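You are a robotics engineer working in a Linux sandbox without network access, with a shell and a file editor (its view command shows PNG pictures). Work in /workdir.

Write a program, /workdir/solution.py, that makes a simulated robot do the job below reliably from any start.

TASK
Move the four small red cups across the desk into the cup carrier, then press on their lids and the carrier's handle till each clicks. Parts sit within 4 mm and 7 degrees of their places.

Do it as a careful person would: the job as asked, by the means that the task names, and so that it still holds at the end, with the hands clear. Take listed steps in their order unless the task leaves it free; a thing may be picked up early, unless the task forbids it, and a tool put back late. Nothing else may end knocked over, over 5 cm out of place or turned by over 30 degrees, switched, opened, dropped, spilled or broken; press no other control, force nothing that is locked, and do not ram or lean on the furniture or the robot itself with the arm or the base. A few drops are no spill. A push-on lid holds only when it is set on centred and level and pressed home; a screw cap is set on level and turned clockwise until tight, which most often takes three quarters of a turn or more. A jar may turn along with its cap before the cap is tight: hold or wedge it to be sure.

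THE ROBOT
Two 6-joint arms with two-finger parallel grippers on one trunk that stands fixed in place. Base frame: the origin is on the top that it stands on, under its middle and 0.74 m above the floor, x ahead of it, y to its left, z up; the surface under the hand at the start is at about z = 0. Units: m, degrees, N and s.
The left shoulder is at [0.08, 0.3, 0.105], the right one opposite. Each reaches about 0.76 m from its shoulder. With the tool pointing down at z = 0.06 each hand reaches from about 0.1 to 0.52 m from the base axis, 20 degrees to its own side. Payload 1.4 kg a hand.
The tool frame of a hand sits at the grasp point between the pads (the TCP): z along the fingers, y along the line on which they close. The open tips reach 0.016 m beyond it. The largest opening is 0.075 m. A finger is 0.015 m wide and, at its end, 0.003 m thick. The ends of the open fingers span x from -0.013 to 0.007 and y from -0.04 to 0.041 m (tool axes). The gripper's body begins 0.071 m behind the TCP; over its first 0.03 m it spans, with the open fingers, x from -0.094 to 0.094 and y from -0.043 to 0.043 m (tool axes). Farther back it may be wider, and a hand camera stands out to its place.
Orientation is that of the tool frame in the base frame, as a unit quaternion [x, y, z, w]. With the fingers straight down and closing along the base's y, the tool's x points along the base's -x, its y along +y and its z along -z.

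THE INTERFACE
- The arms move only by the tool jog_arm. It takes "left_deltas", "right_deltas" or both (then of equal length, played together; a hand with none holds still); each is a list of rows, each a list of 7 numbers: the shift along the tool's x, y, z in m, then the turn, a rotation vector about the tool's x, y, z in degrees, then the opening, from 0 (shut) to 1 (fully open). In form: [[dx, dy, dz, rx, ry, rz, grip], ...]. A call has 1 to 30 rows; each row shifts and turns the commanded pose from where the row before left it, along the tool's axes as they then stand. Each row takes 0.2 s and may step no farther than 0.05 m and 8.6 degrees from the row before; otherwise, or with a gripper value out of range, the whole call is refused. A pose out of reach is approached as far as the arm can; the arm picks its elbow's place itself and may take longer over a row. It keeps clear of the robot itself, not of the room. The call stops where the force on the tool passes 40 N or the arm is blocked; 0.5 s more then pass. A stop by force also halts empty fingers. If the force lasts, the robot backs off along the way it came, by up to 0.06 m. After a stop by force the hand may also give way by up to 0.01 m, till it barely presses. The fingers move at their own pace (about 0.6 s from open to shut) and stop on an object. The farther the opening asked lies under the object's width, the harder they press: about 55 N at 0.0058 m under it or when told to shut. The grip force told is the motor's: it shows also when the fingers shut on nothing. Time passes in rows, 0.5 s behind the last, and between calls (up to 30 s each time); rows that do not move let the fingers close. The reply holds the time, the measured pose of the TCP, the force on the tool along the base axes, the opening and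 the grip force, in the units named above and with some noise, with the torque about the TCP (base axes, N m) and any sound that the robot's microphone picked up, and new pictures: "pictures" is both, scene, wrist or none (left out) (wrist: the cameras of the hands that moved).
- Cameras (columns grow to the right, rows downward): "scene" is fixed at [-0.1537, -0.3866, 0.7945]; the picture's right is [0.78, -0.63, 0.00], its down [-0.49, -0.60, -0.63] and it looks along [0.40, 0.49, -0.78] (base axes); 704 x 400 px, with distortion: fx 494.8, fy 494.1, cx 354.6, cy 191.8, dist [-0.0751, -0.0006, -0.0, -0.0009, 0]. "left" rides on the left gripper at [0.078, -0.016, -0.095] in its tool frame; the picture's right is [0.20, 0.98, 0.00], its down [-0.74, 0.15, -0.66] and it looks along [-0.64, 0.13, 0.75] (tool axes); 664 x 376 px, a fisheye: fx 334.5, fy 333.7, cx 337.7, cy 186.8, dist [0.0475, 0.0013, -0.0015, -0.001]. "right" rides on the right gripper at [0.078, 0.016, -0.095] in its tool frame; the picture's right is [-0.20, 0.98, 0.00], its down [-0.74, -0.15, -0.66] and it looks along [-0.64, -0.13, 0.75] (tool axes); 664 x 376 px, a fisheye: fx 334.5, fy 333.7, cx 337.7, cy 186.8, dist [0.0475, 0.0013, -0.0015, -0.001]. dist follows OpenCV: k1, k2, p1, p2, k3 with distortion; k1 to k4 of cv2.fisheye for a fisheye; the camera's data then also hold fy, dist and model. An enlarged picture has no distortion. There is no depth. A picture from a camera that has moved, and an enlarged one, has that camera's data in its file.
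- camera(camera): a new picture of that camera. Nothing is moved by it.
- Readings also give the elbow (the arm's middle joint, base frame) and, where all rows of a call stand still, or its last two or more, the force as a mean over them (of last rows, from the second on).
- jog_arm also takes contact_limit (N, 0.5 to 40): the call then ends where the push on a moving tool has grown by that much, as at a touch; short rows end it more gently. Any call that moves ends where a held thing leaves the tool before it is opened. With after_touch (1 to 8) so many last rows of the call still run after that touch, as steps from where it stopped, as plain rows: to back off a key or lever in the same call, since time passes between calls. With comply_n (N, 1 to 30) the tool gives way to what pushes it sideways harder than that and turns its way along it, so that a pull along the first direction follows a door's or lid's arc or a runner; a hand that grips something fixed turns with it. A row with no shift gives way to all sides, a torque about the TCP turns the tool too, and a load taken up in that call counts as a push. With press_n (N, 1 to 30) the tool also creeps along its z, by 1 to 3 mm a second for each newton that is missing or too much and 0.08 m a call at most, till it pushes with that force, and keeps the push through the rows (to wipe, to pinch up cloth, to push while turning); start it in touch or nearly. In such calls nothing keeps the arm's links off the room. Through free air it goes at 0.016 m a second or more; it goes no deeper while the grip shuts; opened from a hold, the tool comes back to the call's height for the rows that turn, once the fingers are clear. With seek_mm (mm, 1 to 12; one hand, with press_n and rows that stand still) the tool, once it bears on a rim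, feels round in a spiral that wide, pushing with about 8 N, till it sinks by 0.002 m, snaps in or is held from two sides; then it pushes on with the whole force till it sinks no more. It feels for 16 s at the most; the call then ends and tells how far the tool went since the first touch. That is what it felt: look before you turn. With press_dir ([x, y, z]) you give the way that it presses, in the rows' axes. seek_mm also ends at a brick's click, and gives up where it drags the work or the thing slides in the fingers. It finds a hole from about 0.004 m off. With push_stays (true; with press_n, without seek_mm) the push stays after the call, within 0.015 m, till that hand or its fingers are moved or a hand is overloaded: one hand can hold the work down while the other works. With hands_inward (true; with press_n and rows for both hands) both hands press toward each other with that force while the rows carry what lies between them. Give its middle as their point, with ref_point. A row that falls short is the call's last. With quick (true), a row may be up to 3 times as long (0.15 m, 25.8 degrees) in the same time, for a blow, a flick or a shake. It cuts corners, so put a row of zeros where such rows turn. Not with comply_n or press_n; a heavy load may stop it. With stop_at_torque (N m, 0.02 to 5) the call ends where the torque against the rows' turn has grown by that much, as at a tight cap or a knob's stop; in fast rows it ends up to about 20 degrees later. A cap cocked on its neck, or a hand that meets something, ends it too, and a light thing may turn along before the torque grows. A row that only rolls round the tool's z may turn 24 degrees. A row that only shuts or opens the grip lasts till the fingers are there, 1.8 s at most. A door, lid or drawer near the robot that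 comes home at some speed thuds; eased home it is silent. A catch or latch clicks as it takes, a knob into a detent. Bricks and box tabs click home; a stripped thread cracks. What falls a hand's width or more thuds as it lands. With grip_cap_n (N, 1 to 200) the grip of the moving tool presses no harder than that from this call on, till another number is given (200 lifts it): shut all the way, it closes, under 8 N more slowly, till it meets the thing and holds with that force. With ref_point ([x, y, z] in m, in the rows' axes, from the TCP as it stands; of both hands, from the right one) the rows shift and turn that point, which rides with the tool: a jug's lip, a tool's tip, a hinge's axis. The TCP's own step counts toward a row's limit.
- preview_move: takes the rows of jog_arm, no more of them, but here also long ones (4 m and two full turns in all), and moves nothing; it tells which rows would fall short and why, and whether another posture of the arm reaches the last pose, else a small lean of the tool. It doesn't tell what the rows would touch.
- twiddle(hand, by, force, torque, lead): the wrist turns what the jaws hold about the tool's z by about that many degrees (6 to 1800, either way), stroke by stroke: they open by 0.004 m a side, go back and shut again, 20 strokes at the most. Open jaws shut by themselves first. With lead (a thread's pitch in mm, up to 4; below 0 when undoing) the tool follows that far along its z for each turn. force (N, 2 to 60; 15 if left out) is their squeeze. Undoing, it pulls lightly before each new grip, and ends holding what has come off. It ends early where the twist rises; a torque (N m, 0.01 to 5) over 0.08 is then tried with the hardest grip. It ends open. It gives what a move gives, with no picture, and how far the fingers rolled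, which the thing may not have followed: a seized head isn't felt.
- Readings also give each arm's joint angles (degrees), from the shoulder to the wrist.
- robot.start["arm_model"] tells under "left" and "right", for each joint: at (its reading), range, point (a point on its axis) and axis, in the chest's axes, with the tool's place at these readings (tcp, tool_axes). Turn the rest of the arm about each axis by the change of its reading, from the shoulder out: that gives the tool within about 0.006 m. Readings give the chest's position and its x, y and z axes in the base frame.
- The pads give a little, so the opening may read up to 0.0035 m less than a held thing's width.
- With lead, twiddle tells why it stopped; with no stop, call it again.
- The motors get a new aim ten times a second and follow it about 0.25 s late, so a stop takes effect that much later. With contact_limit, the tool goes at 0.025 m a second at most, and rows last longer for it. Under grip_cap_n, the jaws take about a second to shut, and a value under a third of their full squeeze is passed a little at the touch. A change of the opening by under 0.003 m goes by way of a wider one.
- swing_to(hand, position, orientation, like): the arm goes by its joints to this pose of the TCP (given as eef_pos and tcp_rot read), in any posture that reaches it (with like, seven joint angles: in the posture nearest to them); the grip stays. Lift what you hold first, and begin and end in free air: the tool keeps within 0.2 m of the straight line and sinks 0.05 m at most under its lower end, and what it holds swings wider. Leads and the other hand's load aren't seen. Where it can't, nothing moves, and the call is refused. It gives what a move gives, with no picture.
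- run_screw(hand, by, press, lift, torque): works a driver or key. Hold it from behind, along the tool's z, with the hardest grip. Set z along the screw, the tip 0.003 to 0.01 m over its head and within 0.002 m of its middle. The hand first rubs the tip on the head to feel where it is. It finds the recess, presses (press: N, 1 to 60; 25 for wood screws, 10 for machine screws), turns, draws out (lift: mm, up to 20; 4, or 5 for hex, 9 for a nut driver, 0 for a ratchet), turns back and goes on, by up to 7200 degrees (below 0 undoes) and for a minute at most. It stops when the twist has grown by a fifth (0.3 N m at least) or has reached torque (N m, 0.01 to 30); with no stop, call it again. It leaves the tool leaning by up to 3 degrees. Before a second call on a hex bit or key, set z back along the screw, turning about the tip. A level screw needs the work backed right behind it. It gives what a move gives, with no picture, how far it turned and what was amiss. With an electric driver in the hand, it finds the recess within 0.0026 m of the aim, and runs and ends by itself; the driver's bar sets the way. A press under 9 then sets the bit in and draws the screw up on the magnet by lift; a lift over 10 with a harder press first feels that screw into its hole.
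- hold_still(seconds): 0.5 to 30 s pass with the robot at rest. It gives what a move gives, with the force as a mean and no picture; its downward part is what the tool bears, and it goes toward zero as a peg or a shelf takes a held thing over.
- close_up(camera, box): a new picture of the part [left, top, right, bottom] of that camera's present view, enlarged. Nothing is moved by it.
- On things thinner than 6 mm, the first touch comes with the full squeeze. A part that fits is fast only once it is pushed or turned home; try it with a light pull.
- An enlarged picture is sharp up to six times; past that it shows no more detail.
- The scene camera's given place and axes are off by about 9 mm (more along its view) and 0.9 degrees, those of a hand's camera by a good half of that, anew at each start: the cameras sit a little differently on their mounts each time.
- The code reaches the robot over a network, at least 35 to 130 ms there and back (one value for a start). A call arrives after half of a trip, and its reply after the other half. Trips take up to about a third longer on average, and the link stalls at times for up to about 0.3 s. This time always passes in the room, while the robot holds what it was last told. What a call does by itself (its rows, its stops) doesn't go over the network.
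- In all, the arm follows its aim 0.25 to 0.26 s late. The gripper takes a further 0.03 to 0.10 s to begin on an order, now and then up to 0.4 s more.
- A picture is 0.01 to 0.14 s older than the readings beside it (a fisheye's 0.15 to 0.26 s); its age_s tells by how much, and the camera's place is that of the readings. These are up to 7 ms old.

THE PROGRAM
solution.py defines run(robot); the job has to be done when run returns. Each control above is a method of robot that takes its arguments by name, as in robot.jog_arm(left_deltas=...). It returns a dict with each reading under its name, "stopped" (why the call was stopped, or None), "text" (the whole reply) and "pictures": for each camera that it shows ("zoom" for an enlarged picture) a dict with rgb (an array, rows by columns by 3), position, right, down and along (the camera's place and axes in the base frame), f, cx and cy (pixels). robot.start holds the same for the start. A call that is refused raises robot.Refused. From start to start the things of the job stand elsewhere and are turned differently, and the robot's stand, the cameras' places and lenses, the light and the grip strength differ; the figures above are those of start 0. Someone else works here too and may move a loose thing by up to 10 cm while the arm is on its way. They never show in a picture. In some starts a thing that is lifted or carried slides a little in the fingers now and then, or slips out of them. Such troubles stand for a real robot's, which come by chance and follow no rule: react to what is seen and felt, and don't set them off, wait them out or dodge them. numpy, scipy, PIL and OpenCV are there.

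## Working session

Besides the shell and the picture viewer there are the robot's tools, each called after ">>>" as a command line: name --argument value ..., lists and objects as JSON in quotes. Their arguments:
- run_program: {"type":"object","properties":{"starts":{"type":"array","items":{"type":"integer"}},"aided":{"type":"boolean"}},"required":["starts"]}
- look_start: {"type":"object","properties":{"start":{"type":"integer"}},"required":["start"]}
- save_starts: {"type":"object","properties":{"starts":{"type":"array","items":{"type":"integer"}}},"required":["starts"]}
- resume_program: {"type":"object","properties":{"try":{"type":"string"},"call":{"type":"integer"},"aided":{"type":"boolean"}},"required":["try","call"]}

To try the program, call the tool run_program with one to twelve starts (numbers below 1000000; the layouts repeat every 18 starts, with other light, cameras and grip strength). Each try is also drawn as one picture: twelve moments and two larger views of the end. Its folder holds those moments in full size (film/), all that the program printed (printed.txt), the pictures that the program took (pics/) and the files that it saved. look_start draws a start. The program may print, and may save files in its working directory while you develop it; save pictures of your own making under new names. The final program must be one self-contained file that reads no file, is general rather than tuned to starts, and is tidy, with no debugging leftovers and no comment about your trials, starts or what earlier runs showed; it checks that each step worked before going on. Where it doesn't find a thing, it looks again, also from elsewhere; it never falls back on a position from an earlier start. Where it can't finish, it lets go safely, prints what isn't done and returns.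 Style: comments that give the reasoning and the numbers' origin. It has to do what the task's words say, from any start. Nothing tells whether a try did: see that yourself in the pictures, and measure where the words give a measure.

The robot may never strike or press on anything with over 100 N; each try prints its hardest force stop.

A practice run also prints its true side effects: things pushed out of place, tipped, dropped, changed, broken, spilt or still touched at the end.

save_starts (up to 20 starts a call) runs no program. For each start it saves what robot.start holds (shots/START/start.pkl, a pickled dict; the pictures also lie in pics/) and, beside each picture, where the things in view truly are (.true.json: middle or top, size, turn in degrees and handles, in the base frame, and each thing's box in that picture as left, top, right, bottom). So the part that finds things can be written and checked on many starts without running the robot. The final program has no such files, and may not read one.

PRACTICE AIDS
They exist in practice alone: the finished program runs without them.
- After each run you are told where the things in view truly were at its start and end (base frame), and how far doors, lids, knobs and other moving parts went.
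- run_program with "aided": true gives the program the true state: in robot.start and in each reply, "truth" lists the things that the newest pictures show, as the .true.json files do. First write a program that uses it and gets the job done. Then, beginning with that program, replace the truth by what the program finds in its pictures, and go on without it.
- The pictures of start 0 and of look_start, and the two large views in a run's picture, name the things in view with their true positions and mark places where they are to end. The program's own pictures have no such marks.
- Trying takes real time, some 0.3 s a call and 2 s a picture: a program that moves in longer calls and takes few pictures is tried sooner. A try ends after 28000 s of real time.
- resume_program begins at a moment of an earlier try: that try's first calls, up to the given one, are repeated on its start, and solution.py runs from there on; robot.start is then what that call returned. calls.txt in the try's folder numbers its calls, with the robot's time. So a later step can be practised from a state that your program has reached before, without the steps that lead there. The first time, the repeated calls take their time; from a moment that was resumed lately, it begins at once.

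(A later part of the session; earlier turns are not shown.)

>>> run_program --starts '[36,37,43,44,45,46,47,48,49,51,52,53]'

```text
start 36: the program ran to its end; ended at 489 s after 279 calls; force stops 0; side effects: none; picture: runs/023_start36/film.png
truly, at the start (base frame, m): small red cup middle [0.364, 0.329, 0.048], turned -179.0 degrees; small red cup middle [0.433, 0.228, 0.048], turned -141.0 degrees; small red cup middle [0.24, 0.342, 0.048], turned 104.0 degrees; small red cup middle [0.184, 0.234, 0.048], turned -112.0 degrees; small black lid middle [0.421, -0.169, 0.018], turned -93.0 degrees; small black lid middle [0.342, -0.135, 0.018], turned -178.0 degrees; small black lid middle [0.225, -0.103, 0.018], turned -90.0 degrees; small black lid middle [0.14, -0.166, 0.014], turned -106.0 degrees; carrier handle middle [0.415, 0.045, 0.071], turned -90.0 degrees; display module middle [0.38, -0.305, 0.022], turned -90.0 degrees; encoder knob middle [0.38, -0.38, 0.028], turned -90.0 degrees; driver module middle [0.31, -0.281, 0.024], turned -90.0 degrees; driver module middle [0.31, -0.334, 0.024], turned -90.0 degrees; driver module middle [0.31, -0.387, 0.024], turned -90.0 degrees; plug-in relay middle [0.24, -0.3, 0.033], turned -90.0 degrees; plug-in relay middle [0.24, -0.375, 0.033], turned -90.0 degrees
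truly, at the end (base frame, m): small red cup middle [0.318, 0.088, 0.051], turned 137.0 degrees; small red cup middle [0.232, 0.087, 0.051], turned 179.0 degrees; small red cup middle [0.319, 0.002, 0.051], turned 39.0 degrees; small red cup middle [0.233, 0.002, 0.051], turned -175.0 degrees; small black lid middle [0.233, 0.002, 0.092], turned -49.0 degrees; small black lid middle [0.232, 0.087, 0.092], turned -174.0 degrees; small black lid middle [0.318, 0.088, 0.092], turned -61.0 degrees; small black lid middle [0.319, 0.002, 0.092], turned -54.0 degrees; carrier handle middle [0.275, 0.045, 0.088], turned -90.0 degrees; plug-in relay middle [0.24, -0.375, 0.033], turned -90.0 degrees; driver module middle [0.31, -0.387, 0.024], turned -90.0 degrees; plug-in relay middle [0.24, -0.3, 0.033], turned -90.0 degrees; driver module middle [0.31, -0.334, 0.024], turned -90.0 degrees; encoder knob middle [0.38, -0.38, 0.028], turned -90.0 degrees; driver module middle [0.31, -0.281, 0.024], turned -90.0 degrees; display module middle [0.38, -0.305, 0.022], turned -90.0 degrees
Done: the four cups are in the carrier, and their lids and the handle have clicked home.

start 37: the program ran to its end; ended at 501 s after 289 calls; force stops 0; side effects: none; picture: runs/023_start37/film.png
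truly, at the start (base frame, m): small red cup middle [0.483, 0.39, 0.048], turned 53.0 degrees; small red cup middle [0.314, 0.326, 0.048], turned -1.0 degrees; small red cup middle [0.235, 0.315, 0.048], turned -154.0 degrees; small red cup middle [0.315, 0.256, 0.048], turned 180.0 degrees; small black lid middle [0.39, -0.05, 0.018], turned -90.0 degrees; small black lid middle [0.437, -0.14, 0.018], turned -132.0 degrees; small black lid middle [0.275, -0.053, 0.018], turned -90.0 degrees; small black lid middle [0.268, -0.146, 0.018], turned -90.0 degrees; carrier handle middle [0.465, 0.095, 0.071], turned -90.0 degrees; driver module middle [0.36, -0.284, 0.024], turned -90.0 degrees; encoder knob middle [0.43, -0.33, 0.028], turned -90.0 degrees; display module middle [0.43, -0.255, 0.022], turned -90.0 degrees; driver module middle [0.36, -0.337, 0.024], turned -90.0 degrees; driver module middle [0.36, -0.231, 0.024], turned -90.0 degrees; plug-in relay middle [0.29, -0.325, 0.033], turned -90.0 degrees; plug-in relay middle [0.29, -0.25, 0.033], turned -90.0 degrees
truly, at the end (base frame, m): small red cup middle [0.283, 0.138, 0.051], turned 6.0 degrees; small red cup middle [0.283, 0.052, 0.051], turned -37.0 degrees; small red cup middle [0.369, 0.052, 0.051], turned 151.0 degrees; small red cup middle [0.369, 0.138, 0.051], turned -153.0 degrees; small black lid middle [0.283, 0.138, 0.092], turned -91.0 degrees; small black lid middle [0.283, 0.052, 0.092], turned -127.0 degrees; small black lid middle [0.369, 0.138, 0.092], turned -57.0 degrees; small black lid middle [0.369, 0.052, 0.092], turned -65.0 degrees; carrier handle middle [0.325, 0.095, 0.088], turned -90.0 degrees; plug-in relay middle [0.29, -0.325, 0.033], turned -90.0 degrees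; driver module middle [0.36, -0.337, 0.024], turned -90.0 degrees; plug-in relay middle [0.29, -0.25, 0.033], turned -90.0 degrees; driver module middle [0.36, -0.284, 0.024], turned -90.0 degrees; controller main board middle [0.35, -0.505, 0.027], turned -90.0 degrees; controller kit board middle [0.36, -0.505, 0.01], turned -90.0 degrees; encoder knob middle [0.43, -0.33, 0.028], turned -90.0 degrees
Trying again: a cup is not where it was.
Done: the four cups are in the carrier, and their lids and the handle have clicked home.

start 43: the program ran to its end; ended at 518 s after 307 calls; force stops 0; side effects: none; picture: runs/023_start43/film.png
truly, at the start (base frame, m): small red cup middle [0.363, 0.336, 0.048], turned -158.0 degrees; small red cup middle [0.488, 0.198, 0.048], turned -92.0 degrees; small red cup middle [0.262, 0.333, 0.048], turned 15.0 degrees; small red cup middle [0.473, 0.299, 0.048], turned -71.0 degrees; small black lid middle [0.445, -0.149, 0.018], turned -121.0 degrees; small black lid middle [0.141, -0.085, 0.008], turned -72.0 degrees; small black lid middle [0.275, -0.053, 0.018], turned -90.0 degrees; small black lid middle [0.268, -0.146, 0.018], turned -90.0 degrees; carrier handle middle [0.465, 0.095, 0.071], turned -90.0 degrees; encoder knob middle [0.43, -0.33, 0.028], turned -90.0 degrees; driver module middle [0.36, -0.284, 0.024], turned -90.0 degrees; display module middle [0.43, -0.255, 0.022], turned -90.0 degrees; driver module middle [0.36, -0.337, 0.024], turned -90.0 degrees; driver module middle [0.36, -0.231, 0.024], turned -90.0 degrees; plug-in relay middle [0.29, -0.325, 0.033], turned -90.0 degrees; plug-in relay middle [0.29, -0.25, 0.033], turned -90.0 degrees
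truly, at the end (base frame, m): small red cup middle [0.369, 0.138, 0.051], turned 162.0 degrees; small red cup middle [0.283, 0.138, 0.051], turned -145.0 degrees; small red cup middle [0.369, 0.052, 0.051], turned -33.0 degrees; small red cup middle [0.282, 0.052, 0.051], turned -120.0 degrees; small black lid middle [0.282, 0.052, 0.092], turned -129.0 degrees; small black lid middle [0.369, 0.138, 0.092], turned -25.0 degrees; small black lid middle [0.283, 0.138, 0.092], turned -67.0 degrees; small black lid middle [0.369, 0.052, 0.092], turned -65.0 degrees; carrier handle middle [0.325, 0.095, 0.088], turned -91.0 degrees; plug-in relay middle [0.29, -0.325, 0.033], turned -90.0 degrees; driver module middle [0.36, -0.337, 0.024], turned -90.0 degrees; plug-in relay middle [0.29, -0.25, 0.033], turned -90.0 degrees; driver module middle [0.36, -0.284, 0.024], turned -90.0 degrees; controller main board middle [0.35, -0.505, 0.027], turned -90.0 degrees; controller kit board middle [0.36, -0.505, 0.01], turned -90.0 degrees; encoder knob middle [0.43, -0.33, 0.028], turned -90.0 degrees
Trying again: the left hand did not get where it was sent.
Trying again: the cup slipped out of the fingers.
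Done: the four cups are in the carrier, and their lids and the handle have clicked home.

start 44: the program ran to its end; ended at 544 s after 312 calls; force stops 0; side effects: none; picture: runs/023_start44/film.png
truly, at the start (base frame, m): small red cup middle [0.423, 0.297, 0.048], turned 116.0 degrees; small red cup middle [0.369, 0.211, 0.048], turned 76.0 degrees; small red cup middle [0.248, 0.323, 0.048], turned -149.0 degrees; small red cup middle [0.161, 0.207, 0.048], turned -68.0 degrees; small black lid middle [0.34, -0.1, 0.018], turned -90.0 degrees; small black lid middle [0.261, -0.21, 0.018], turned -176.0 degrees; small black lid middle [0.172, -0.156, 0.018], turned -109.0 degrees; small black lid middle [0.439, -0.038, 0.018], turned -91.0 degrees; carrier handle middle [0.415, 0.045, 0.071], turned -90.0 degrees; display module middle [0.38, -0.305, 0.022], turned -90.0 degrees; encoder knob middle [0.38, -0.38, 0.028], turned -90.0 degrees; driver module middle [0.31, -0.281, 0.024], turned -90.0 degrees; driver module middle [0.31, -0.334, 0.024], turned -90.0 degrees; driver module middle [0.31, -0.387, 0.024], turned -90.0 degrees; plug-in relay middle [0.24, -0.3, 0.033], turned -90.0 degrees; plug-in relay middle [0.24, -0.375, 0.033], turned -90.0 degrees
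truly, at the end (base frame, m): small red cup middle [0.232, 0.088, 0.051], turned 63.0 degrees; small red cup middle [0.318, 0.087, 0.051], turned 54.0 degrees; small red cup middle [0.318, 0.002, 0.051], turned 155.0 degrees; small red cup middle [0.233, 0.002, 0.051], turned -112.0 degrees; small black lid middle [0.233, 0.002, 0.092], turned -122.0 degrees; small black lid middle [0.318, 0.002, 0.092], turned 151.0 degrees; small black lid middle [0.318, 0.087, 0.092], turned -72.0 degrees; small black lid middle [0.232, 0.088, 0.092], turned -86.0 degrees; carrier handle middle [0.275, 0.045, 0.088], turned -90.0 degrees; plug-in relay middle [0.24, -0.375, 0.033], turned -90.0 degrees; driver module middle [0.31, -0.387, 0.024], turned -90.0 degrees; plug-in relay middle [0.24, -0.3, 0.033], turned -90.0 degrees; driver module middle [0.31, -0.334, 0.024], turned -90.0 degrees; encoder knob middle [0.38, -0.38, 0.028], turned -90.0 degrees; driver module middle [0.31, -0.281, 0.024], turned -90.0 degrees; display module middle [0.38, -0.305, 0.022], turned -90.0 degrees
Trying again: a lid is not where it was.
Trying again: a lid is not where it was.
Done: the four cups are in the carrier, and their lids and the handle have clicked home.

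start 45: the program ran to its end; ended at 489 s after 283 calls; force stops 0; side effects: none; picture: runs/023_start45/film.png
truly, at the start (base frame, m): small red cup middle [0.497, 0.367, 0.048], turned -100.0 degrees; small red cup middle [0.438, 0.242, 0.048], turned -120.0 degrees; small red cup middle [0.328, 0.374, 0.048], turned -54.0 degrees; small red cup middle [0.241, 0.269, 0.048], turned 89.0 degrees; small black lid middle [0.39, -0.05, 0.018], turned -90.0 degrees; small black lid middle [0.435, -0.139, 0.018], turned -17.0 degrees; small black lid middle [0.275, -0.053, 0.018], turned -90.0 degrees; small black lid middle [0.121, -0.119, 0.008], turned -150.0 degrees; carrier handle middle [0.465, 0.095, 0.071], turned -90.0 degrees; driver module middle [0.36, -0.284, 0.024], turned -90.0 degrees; encoder knob middle [0.43, -0.33, 0.028], turned -90.0 degrees; display module middle [0.43, -0.255, 0.022], turned -90.0 degrees; driver module middle [0.36, -0.337, 0.024], turned -90.0 degrees; driver module middle [0.36, -0.231, 0.024], turned -90.0 degrees; plug-in relay middle [0.29, -0.325, 0.033], turned -90.0 degrees; plug-in relay middle [0.29, -0.25, 0.033], turned -90.0 degrees
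truly, at the end (base frame, m): small red cup middle [0.283, 0.138, 0.051], turned -145.0 degrees; small red cup middle [0.283, 0.052, 0.051], turned -160.0 degrees; small red cup middle [0.369, 0.138, 0.051], turned -99.0 degrees; small red cup middle [0.369, 0.052, 0.051], turned 58.0 degrees; small black lid middle [0.369, 0.052, 0.092], turned -95.0 degrees; small black lid middle [0.283, 0.052, 0.092], turned -13.0 degrees; small black lid middle [0.369, 0.138, 0.092], turned -58.0 degrees; small black lid middle [0.283, 0.138, 0.092], turned -105.0 degrees; carrier handle middle [0.325, 0.095, 0.088], turned -90.0 degrees; plug-in relay middle [0.29, -0.325, 0.033], turned -90.0 degrees; driver module middle [0.36, -0.337, 0.024], turned -90.0 degrees; plug-in relay middle [0.29, -0.25, 0.033], turned -90.0 degrees; driver module middle [0.36, -0.284, 0.024], turned -90.0 degrees; controller main board middle [0.35, -0.505, 0.027], turned -90.0 degrees; controller kit board middle [0.36, -0.505, 0.01], turned -90.0 degrees; encoder knob middle [0.43, -0.33, 0.028], turned -90.0 degrees
Trying again: the handle did not go home.
Done: the four cups are in the carrier, and their lids and the handle have clicked home.

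start 46: the program ran to its end; ended at 533 s after 327 calls; force stops 0; side effects: none; picture: runs/023_start46/film.png
truly, at the start (base frame, m): small red cup middle [0.363, 0.294, 0.048], turned -102.0 degrees; small red cup middle [0.388, 0.192, 0.048], turned -120.0 degrees; small red cup middle [0.278, 0.241, 0.048], turned 58.0 degrees; small red cup middle [0.188, 0.304, 0.048], turned -12.0 degrees; small black lid middle [0.34, -0.1, 0.018], turned -90.0 degrees; small black lid middle [0.418, -0.202, 0.018], turned 97.0 degrees; small black lid middle [0.225, -0.103, 0.018], turned -90.0 degrees; small black lid middle [0.218, -0.196, 0.018], turned -90.0 degrees; carrier handle middle [0.415, 0.045, 0.071], turned -90.0 degrees; display module middle [0.38, -0.305, 0.022], turned -90.0 degrees; encoder knob middle [0.38, -0.38, 0.028], turned -90.0 degrees; driver module middle [0.31, -0.281, 0.024], turned -90.0 degrees; driver module middle [0.31, -0.334, 0.024], turned -90.0 degrees; driver module middle [0.31, -0.387, 0.024], turned -90.0 degrees; plug-in relay middle [0.24, -0.3, 0.033], turned -90.0 degrees; plug-in relay middle [0.24, -0.375, 0.033], turned -90.0 degrees
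truly, at the end (base frame, m): small red cup middle [0.319, 0.088, 0.051], turned -143.0 degrees; small red cup middle [0.233, 0.087, 0.051], turned -152.0 degrees; small red cup middle [0.319, 0.001, 0.051], turned 29.0 degrees; small red cup middle [0.233, 0.002, 0.051], turned -107.0 degrees; small black lid middle [0.233, 0.087, 0.092], turned -113.0 degrees; small black lid middle [0.233, 0.002, 0.092], turned 83.0 degrees; small black lid middle [0.319, 0.088, 0.092], turned -63.0 degrees; small black lid middle [0.319, 0.001, 0.092], turned -67.0 degrees; carrier handle middle [0.275, 0.045, 0.088], turned -90.0 degrees; plug-in relay middle [0.24, -0.375, 0.033], turned -90.0 degrees; driver module middle [0.31, -0.387, 0.024], turned -90.0 degrees; plug-in relay middle [0.24, -0.3, 0.033], turned -90.0 degrees; driver module middle [0.31, -0.334, 0.024], turned -90.0 degrees; encoder knob middle [0.38, -0.38, 0.028], turned -90.0 degrees; driver module middle [0.31, -0.281, 0.024], turned -90.0 degrees; display module middle [0.38, -0.305, 0.022], turned -90.0 degrees
Trying again: the cup did not go home.
Done: the four cups are in the carrier, and their lids and the handle have clicked home.

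start 47: the program ran to its end; ended at 1050 s after 688 calls; force stops 0; side effects: none; picture: runs/023_start47/film.png
truly, at the start (base frame, m): small red cup middle [0.491, 0.328, 0.048], turned -64.0 degrees; small red cup middle [0.438, 0.192, 0.048], turned -120.0 degrees; small red cup middle [0.339, 0.238, 0.048], turned 99.0 degrees; small red cup middle [0.241, 0.271, 0.048], turned 177.0 degrees; small black lid middle [0.492, -0.196, 0.018], turned 5.0 degrees; small black lid middle [0.379, -0.184, 0.018], turned -5.0 degrees; small black lid middle [0.275, -0.103, 0.018], turned -90.0 degrees; small black lid middle [0.187, -0.192, 0.013], turned -130.0 degrees; carrier handle middle [0.465, 0.045, 0.071], turned -90.0 degrees; display module middle [0.43, -0.305, 0.022], turned -90.0 degrees; driver module middle [0.36, -0.281, 0.024], turned -90.0 degrees; driver module middle [0.36, -0.334, 0.024], turned -90.0 degrees; encoder knob middle [0.43, -0.38, 0.028], turned -90.0 degrees; plug-in relay middle [0.29, -0.3, 0.033], turned -90.0 degrees; driver module middle [0.36, -0.387, 0.024], turned -90.0 degrees; plug-in relay middle [0.29, -0.375, 0.033], turned -90.0 degrees
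truly, at the end (base frame, m): small red cup middle [0.279, 0.1, 0.051], turned -176.0 degrees; small red cup middle [0.275, 0.014, 0.051], turned -161.0 degrees; small red cup middle [0.365, 0.095, 0.051], turned 75.0 degrees; small red cup middle [0.36, 0.009, 0.051], turned 135.0 degrees; small black lid middle [0.36, 0.009, 0.092], turned 88.0 degrees; small black lid middle [0.275, 0.014, 0.092], turned 10.0 degrees; small black lid middle [0.365, 0.095, 0.092], turned -65.0 degrees; small black lid middle [0.279, 0.1, 0.092], turned -84.0 degrees; carrier handle middle [0.44, -0.02, 0.036], turned -120.0 degrees; plug-in relay middle [0.29, -0.375, 0.033], turned -90.0 degrees; plug-in relay middle [0.29, -0.3, 0.033], turned -90.0 degrees; driver module middle [0.36, -0.387, 0.024], turned -90.0 degrees; driver module middle [0.36, -0.334, 0.024], turned -90.0 degrees; driver module middle [0.36, -0.281, 0.024], turned -90.0 degrees; encoder knob middle [0.43, -0.38, 0.028], turned -90.0 degrees; display module middle [0.43, -0.305, 0.022], turned -90.0 degrees
Trying again: the handle did not go home.
Trying again: the handle did not go home.
Trying again: the handle did not go home.
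Trying again: the handle did not go home.
Trying again: the left hand did not get where it was sent.
Trying again: the handle did not go home.
Trying again: the left hand did not get where it was sent.
Trying again: the left hand did not get where it was sent.
Trying again: the left hand did not get where it was sent.
Trying again: the handle did not go home.
Trying again: the carrier is not where it was.
Trying again: the handle did not go home.
Trying again: the left hand did not get where it was sent.
Trying again: the handle did not go home.
Trying again: the left hand did not get where it was sent.
Trying again: the handle did not go home.
Trying again: the left hand did not get where it was sent.
Trying again: the left hand did not get where it was sent.
Trying again: the left hand did not get where it was sent.
Trying again: the left hand did not get where it was sent.
While withdrawing: the left hand did not get where it was sent.
Not done, since the left hand did not get where it was sent. Not in place: handle.

start 48: the program ran to its end; ended at 467 s after 269 calls; force stops 0; side effects: none; picture: runs/023_start48/film.png
truly, at the start (base frame, m): small red cup middle [0.484, 0.334, 0.048], turned -88.0 degrees; small red cup middle [0.45, 0.247, 0.048], turned 123.0 degrees; small red cup middle [0.283, 0.334, 0.048], turned 5.0 degrees; small red cup middle [0.354, 0.245, 0.048], turned -8.0 degrees; small black lid middle [0.39, -0.1, 0.018], turned -90.0 degrees; small black lid middle [0.45, -0.186, 0.018], turned 18.0 degrees; small black lid middle [0.3, -0.171, 0.018], turned -81.0 degrees; small black lid middle [0.191, -0.127, 0.014], turned -74.0 degrees; carrier handle middle [0.465, 0.045, 0.071], turned -90.0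 degrees; display module middle [0.43, -0.305, 0.022], turned -90.0 degrees; driver module middle [0.36, -0.281, 0.024], turned -90.0 degrees; driver module middle [0.36, -0.334, 0.024], turned -90.0 degrees; encoder knob middle [0.43, -0.38, 0.028], turned -90.0 degrees; plug-in relay middle [0.29, -0.3, 0.033], turned -90.0 degrees; driver module middle [0.36, -0.387, 0.024], turned -90.0 degrees; plug-in relay middle [0.29, -0.375, 0.033], turned -90.0 degrees
truly, at the end (base frame, m): small red cup middle [0.282, 0.088, 0.051], turned -137.0 degrees; small red cup middle [0.282, 0.002, 0.051], turned 76.0 degrees; small red cup middle [0.368, 0.002, 0.051], turned -46.0 degrees; small red cup middle [0.369, 0.088, 0.051], turned -33.0 degrees; small black lid middle [0.282, 0.088, 0.092], turned -135.0 degrees; small black lid middle [0.282, 0.002, 0.092], turned 56.0 degrees; small black lid middle [0.368, 0.002, 0.092], turned -63.0 degrees; small black lid middle [0.369, 0.088, 0.092], turned -94.0 degrees; carrier handle middle [0.325, 0.045, 0.088], turned -90.0 degrees; plug-in relay middle [0.29, -0.375, 0.033], turned -90.0 degrees; plug-in relay middle [0.29, -0.3, 0.033], turned -90.0 degrees; driver module middle [0.36, -0.387, 0.024], turned -90.0 degrees; driver module middle [0.36, -0.334, 0.024], turned -90.0 degrees; driver module middle [0.36, -0.281, 0.024], turned -90.0 degrees; encoder knob middle [0.43, -0.38, 0.028], turned -90.0 degrees; display module middle [0.43, -0.305, 0.022], turned -90.0 degrees
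Done: the four cups are in the carrier, and their lids and the handle have clicked home.

start 49: the program ran to its end; ended at 509 s after 333 calls; force stops 0; side effects: none; picture: runs/023_start49/film.png
truly, at the start (base frame, m): small red cup middle [0.38, 0.321, 0.048], turned 8.0 degrees; small red cup middle [0.388, 0.192, 0.048], turned -120.0 degrees; small red cup middle [0.287, 0.224, 0.048], turned 90.0 degrees; small red cup middle [0.195, 0.21, 0.048], turned 85.0 degrees; small black lid middle [0.34, -0.1, 0.018], turned -90.0 degrees; small black lid middle [0.312, -0.198, 0.018], turned -113.0 degrees; small black lid middle [0.225, -0.103, 0.018], turned -90.0 degrees; small black lid middle [0.218, -0.196, 0.018], turned -90.0 degrees; carrier handle middle [0.415, 0.045, 0.071], turned -90.0 degrees; display module middle [0.38, -0.305, 0.022], turned -90.0 degrees; encoder knob middle [0.38, -0.38, 0.028], turned -90.0 degrees; driver module middle [0.31, -0.281, 0.024], turned -90.0 degrees; driver module middle [0.31, -0.334, 0.024], turned -90.0 degrees; driver module middle [0.31, -0.387, 0.024], turned -90.0 degrees; plug-in relay middle [0.24, -0.3, 0.033], turned -90.0 degrees; plug-in relay middle [0.24, -0.375, 0.033], turned -90.0 degrees
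truly, at the end (base frame, m): small red cup middle [0.318, 0.088, 0.051], turned -38.0 degrees; small red cup middle [0.232, 0.087, 0.051], turned -150.0 degrees; small red cup middle [0.319, 0.001, 0.051], turned 59.0 degrees; small red cup middle [0.233, 0.001, 0.051], turned 29.0 degrees; small black lid middle [0.232, 0.087, 0.092], turned -116.0 degrees; small black lid middle [0.233, 0.001, 0.092], turned -110.0 degrees; small black lid middle [0.318, 0.088, 0.092], turned -61.0 degrees; small black lid middle [0.319, 0.001, 0.092], turned -67.0 degrees; carrier handle middle [0.275, 0.044, 0.088], turned -91.0 degrees; plug-in relay middle [0.24, -0.375, 0.033], turned -90.0 degrees; driver module middle [0.31, -0.387, 0.024], turned -90.0 degrees; plug-in relay middle [0.24, -0.3, 0.033], turned -90.0 degrees; driver module middle [0.31, -0.334, 0.024], turned -90.0 degrees; encoder knob middle [0.38, -0.38, 0.028], turned -90.0 degrees; driver module middle [0.31, -0.281, 0.024], turned -90.0 degrees; display module middle [0.38, -0.305, 0.022], turned -90.0 degrees
Trying again: the cup did not go home.
Trying again: the cup did not go home.
Trying again: the handle did not go home.
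Done: the four cups are in the carrier, and their lids and the handle have clicked home.

start 51: the program ran to its end; ended at 398 s after 248 calls; force stops 0; side effects: none; picture: runs/023_start51/film.png
truly, at the start (base frame, m): small red cup middle [0.414, 0.401, 0.048], turned -124.0 degrees; small red cup middle [0.438, 0.292, 0.048], turned -120.0 degrees; small red cup middle [0.29, 0.397, 0.048], turned 179.0 degrees; small red cup middle [0.274, 0.305, 0.048], turned 172.0 degrees; small black lid middle [0.39, 0.0, 0.018], turned -90.0 degrees; small black lid middle [0.413, -0.104, 0.018], turned 94.0 degrees; small black lid middle [0.192, -0.023, 0.014], turned 99.0 degrees; small black lid middle [0.302, -0.087, 0.018], turned -109.0 degrees; carrier handle middle [0.465, 0.145, 0.071], turned -90.0 degrees; encoder knob middle [0.43, -0.28, 0.028], turned -90.0 degrees; driver module middle [0.36, -0.287, 0.024], turned -90.0 degrees; driver module middle [0.36, -0.234, 0.024], turned -90.0 degrees; display module middle [0.43, -0.205, 0.022], turned -90.0 degrees; plug-in relay middle [0.29, -0.275, 0.033], turned -90.0 degrees; driver module middle [0.36, -0.181, 0.024], turned -90.0 degrees; plug-in relay middle [0.29, -0.2, 0.033], turned -90.0 degrees
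truly, at the end (base frame, m): small red cup middle [0.283, 0.102, 0.051], turned -174.0 degrees; small red cup middle [0.283, 0.188, 0.051], turned -144.0 degrees; small red cup middle [0.369, 0.188, 0.051], turned 135.0 degrees; small red cup middle [0.369, 0.102, 0.051], turned 138.0 degrees; small black lid middle [0.283, 0.188, 0.092], turned -89.0 degrees; small black lid middle [0.283, 0.102, 0.092], turned 115.0 degrees; small black lid middle [0.369, 0.102, 0.092], turned 76.0 degrees; small black lid middle [0.369, 0.188, 0.092], turned -71.0 degrees; carrier handle middle [0.325, 0.145, 0.088], turned -90.0 degrees; plug-in relay middle [0.29, -0.275, 0.033], turned -90.0 degrees; controller main board middle [0.35, -0.455, 0.027], turned -90.0 degrees; controller kit board middle [0.36, -0.455, 0.01], turned -90.0 degrees; driver module middle [0.36, -0.287, 0.024], turned -90.0 degrees; plug-in relay middle [0.29, -0.2, 0.033], turned -90.0 degrees; driver module middle [0.36, -0.234, 0.024], turned -90.0 degrees; encoder knob middle [0.43, -0.28, 0.028], turned -90.0 degrees
Done: the four cups are in the carrier, and their lids and the handle have clicked home.

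start 52: the program ran to its end; ended at 605 s after 295 calls; force stops 0; side effects: none; picture: runs/023_start52/film.png
truly, at the start (base frame, m): small red cup middle [0.399, 0.481, 0.048], turned -165.0 degrees; small red cup middle [0.388, 0.392, 0.048], turned -120.0 degrees; small red cup middle [0.318, 0.481, 0.048], turned -102.0 degrees; small red cup middle [0.173, 0.478, 0.048], turned 173.0 degrees; small black lid middle [0.325, 0.064, 0.018], turned 103.0 degrees; small black lid middle [0.429, 0.037, 0.018], turned 179.0 degrees; small black lid middle [0.228, 0.018, 0.018], turned -100.0 degrees; small black lid middle [0.022, 0.125, 0.008], turned 124.0 degrees; carrier handle middle [0.411, 0.245, 0.072], turned -90.0 degrees; encoder knob middle [0.38, -0.18, 0.028], turned -90.0 degrees; controller main board middle [0.3, -0.355, 0.027], turned -90.0 degrees; controller kit board middle [0.31, -0.355, 0.01], turned -90.0 degrees; cup leaflet middle [0.582, 0.26, 0.133], turned -90.0 degrees; driver module middle [0.31, -0.187, 0.024], turned -90.0 degrees; cup practice board middle [0.31, 0.26, 0.015], turned -90.0 degrees; cup carrier middle [0.275, 0.245, 0.029], turned -90.0 degrees
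truly, at the end (base frame, m): small red cup middle [0.232, 0.202, 0.051], turned 136.0 degrees; small red cup middle [0.232, 0.288, 0.051], turned -127.0 degrees; small red cup middle [0.318, 0.288, 0.051], turned -140.0 degrees; small red cup middle [0.318, 0.202, 0.051], turned 96.0 degrees; small black lid middle [0.232, 0.288, 0.092], turned 156.0 degrees; small black lid middle [0.318, 0.202, 0.092], turned -151.0 degrees; small black lid middle [0.318, 0.288, 0.092], turned -45.0 degrees; small black lid middle [0.232, 0.202, 0.092], turned 26.0 degrees; carrier handle middle [0.275, 0.245, 0.088], turned -90.0 degrees; controller main board middle [0.3, -0.355, 0.027], turned -90.0 degrees; controller kit board middle [0.31, -0.355, 0.01], turned -90.0 degrees; cup carrier middle [0.275, 0.245, 0.029], turned -90.0 degrees; cup practice board middle [0.31, 0.26, 0.015], turned -90.0 degrees; plug-in relay middle [0.24, -0.175, 0.033], turned -90.0 degrees; driver module middle [0.31, -0.187, 0.024], turned -90.0 degrees; encoder knob middle [0.38, -0.18, 0.028], turned -90.0 degrees
Done: the four cups are in the carrier, and their lids and the handle have clicked home.

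start 53: the program ran to its end; ended at 450 s after 300 calls; force stops 0; side effects: none; picture: runs/023_start53/film.png
truly, at the start (base frame, m): small red cup middle [0.455, 0.324, 0.048], turned 178.0 degrees; small red cup middle [0.489, 0.239, 0.048], turned 78.0 degrees; small red cup middle [0.279, 0.34, 0.048], turned 132.0 degrees; small red cup middle [0.334, 0.246, 0.048], turned -95.0 degrees; small black lid middle [0.39, -0.05, 0.018], turned -90.0 degrees; small black lid middle [0.338, -0.145, 0.018], turned -15.0 degrees; small black lid middle [0.275, -0.053, 0.018], turned -90.0 degrees; small black lid middle [0.137, -0.1, 0.008], turned -103.0 degrees; carrier handle middle [0.465, 0.095, 0.071], turned -90.0 degrees; encoder knob middle [0.43, -0.33, 0.028], turned -90.0 degrees; driver module middle [0.36, -0.284, 0.024], turned -90.0 degrees; display module middle [0.43, -0.255, 0.022], turned -90.0 degrees; driver module middle [0.36, -0.337, 0.024], turned -90.0 degrees; driver module middle [0.36, -0.231, 0.024], turned -90.0 degrees; plug-in relay middle [0.29, -0.325, 0.033], turned -90.0 degrees; plug-in relay middle [0.29, -0.25, 0.033], turned -90.0 degrees
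truly, at the end (base frame, m): small red cup middle [0.283, 0.052, 0.051], turned 128.0 degrees; small red cup middle [0.282, 0.138, 0.051], turned 51.0 degrees; small red cup middle [0.369, 0.052, 0.051], turned 83.0 degrees; small red cup middle [0.369, 0.138, 0.051], turned -111.0 degrees; small black lid middle [0.369, 0.052, 0.092], turned -96.0 degrees; small black lid middle [0.283, 0.052, 0.092], turned -4.0 degrees; small black lid middle [0.369, 0.138, 0.092], turned -58.0 degrees; small black lid middle [0.282, 0.138, 0.092], turned -60.0 degrees; carrier handle middle [0.325, 0.095, 0.088], turned -90.0 degrees; plug-in relay middle [0.29, -0.325, 0.033], turned -90.0 degrees; driver module middle [0.36, -0.337, 0.024], turned -90.0 degrees; plug-in relay middle [0.29, -0.25, 0.033], turned -90.0 degrees; controller main board middle [0.35, -0.505, 0.027], turned -90.0 degrees; driver module middle [0.36, -0.284, 0.024], turned -90.0 degrees; controller kit board middle [0.36, -0.505, 0.01], turned -90.0 degrees; encoder knob middle [0.43, -0.33, 0.028], turned -90.0 degrees
Trying again: the cup did not go home.
Trying again: the left hand has no way to [-0.     0.465  0.188].
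Trying again: the left hand cannot reach [0.065 0.407 0.211].
Done: the four cups are in the carrier, and their lids and the handle have clicked home.
```

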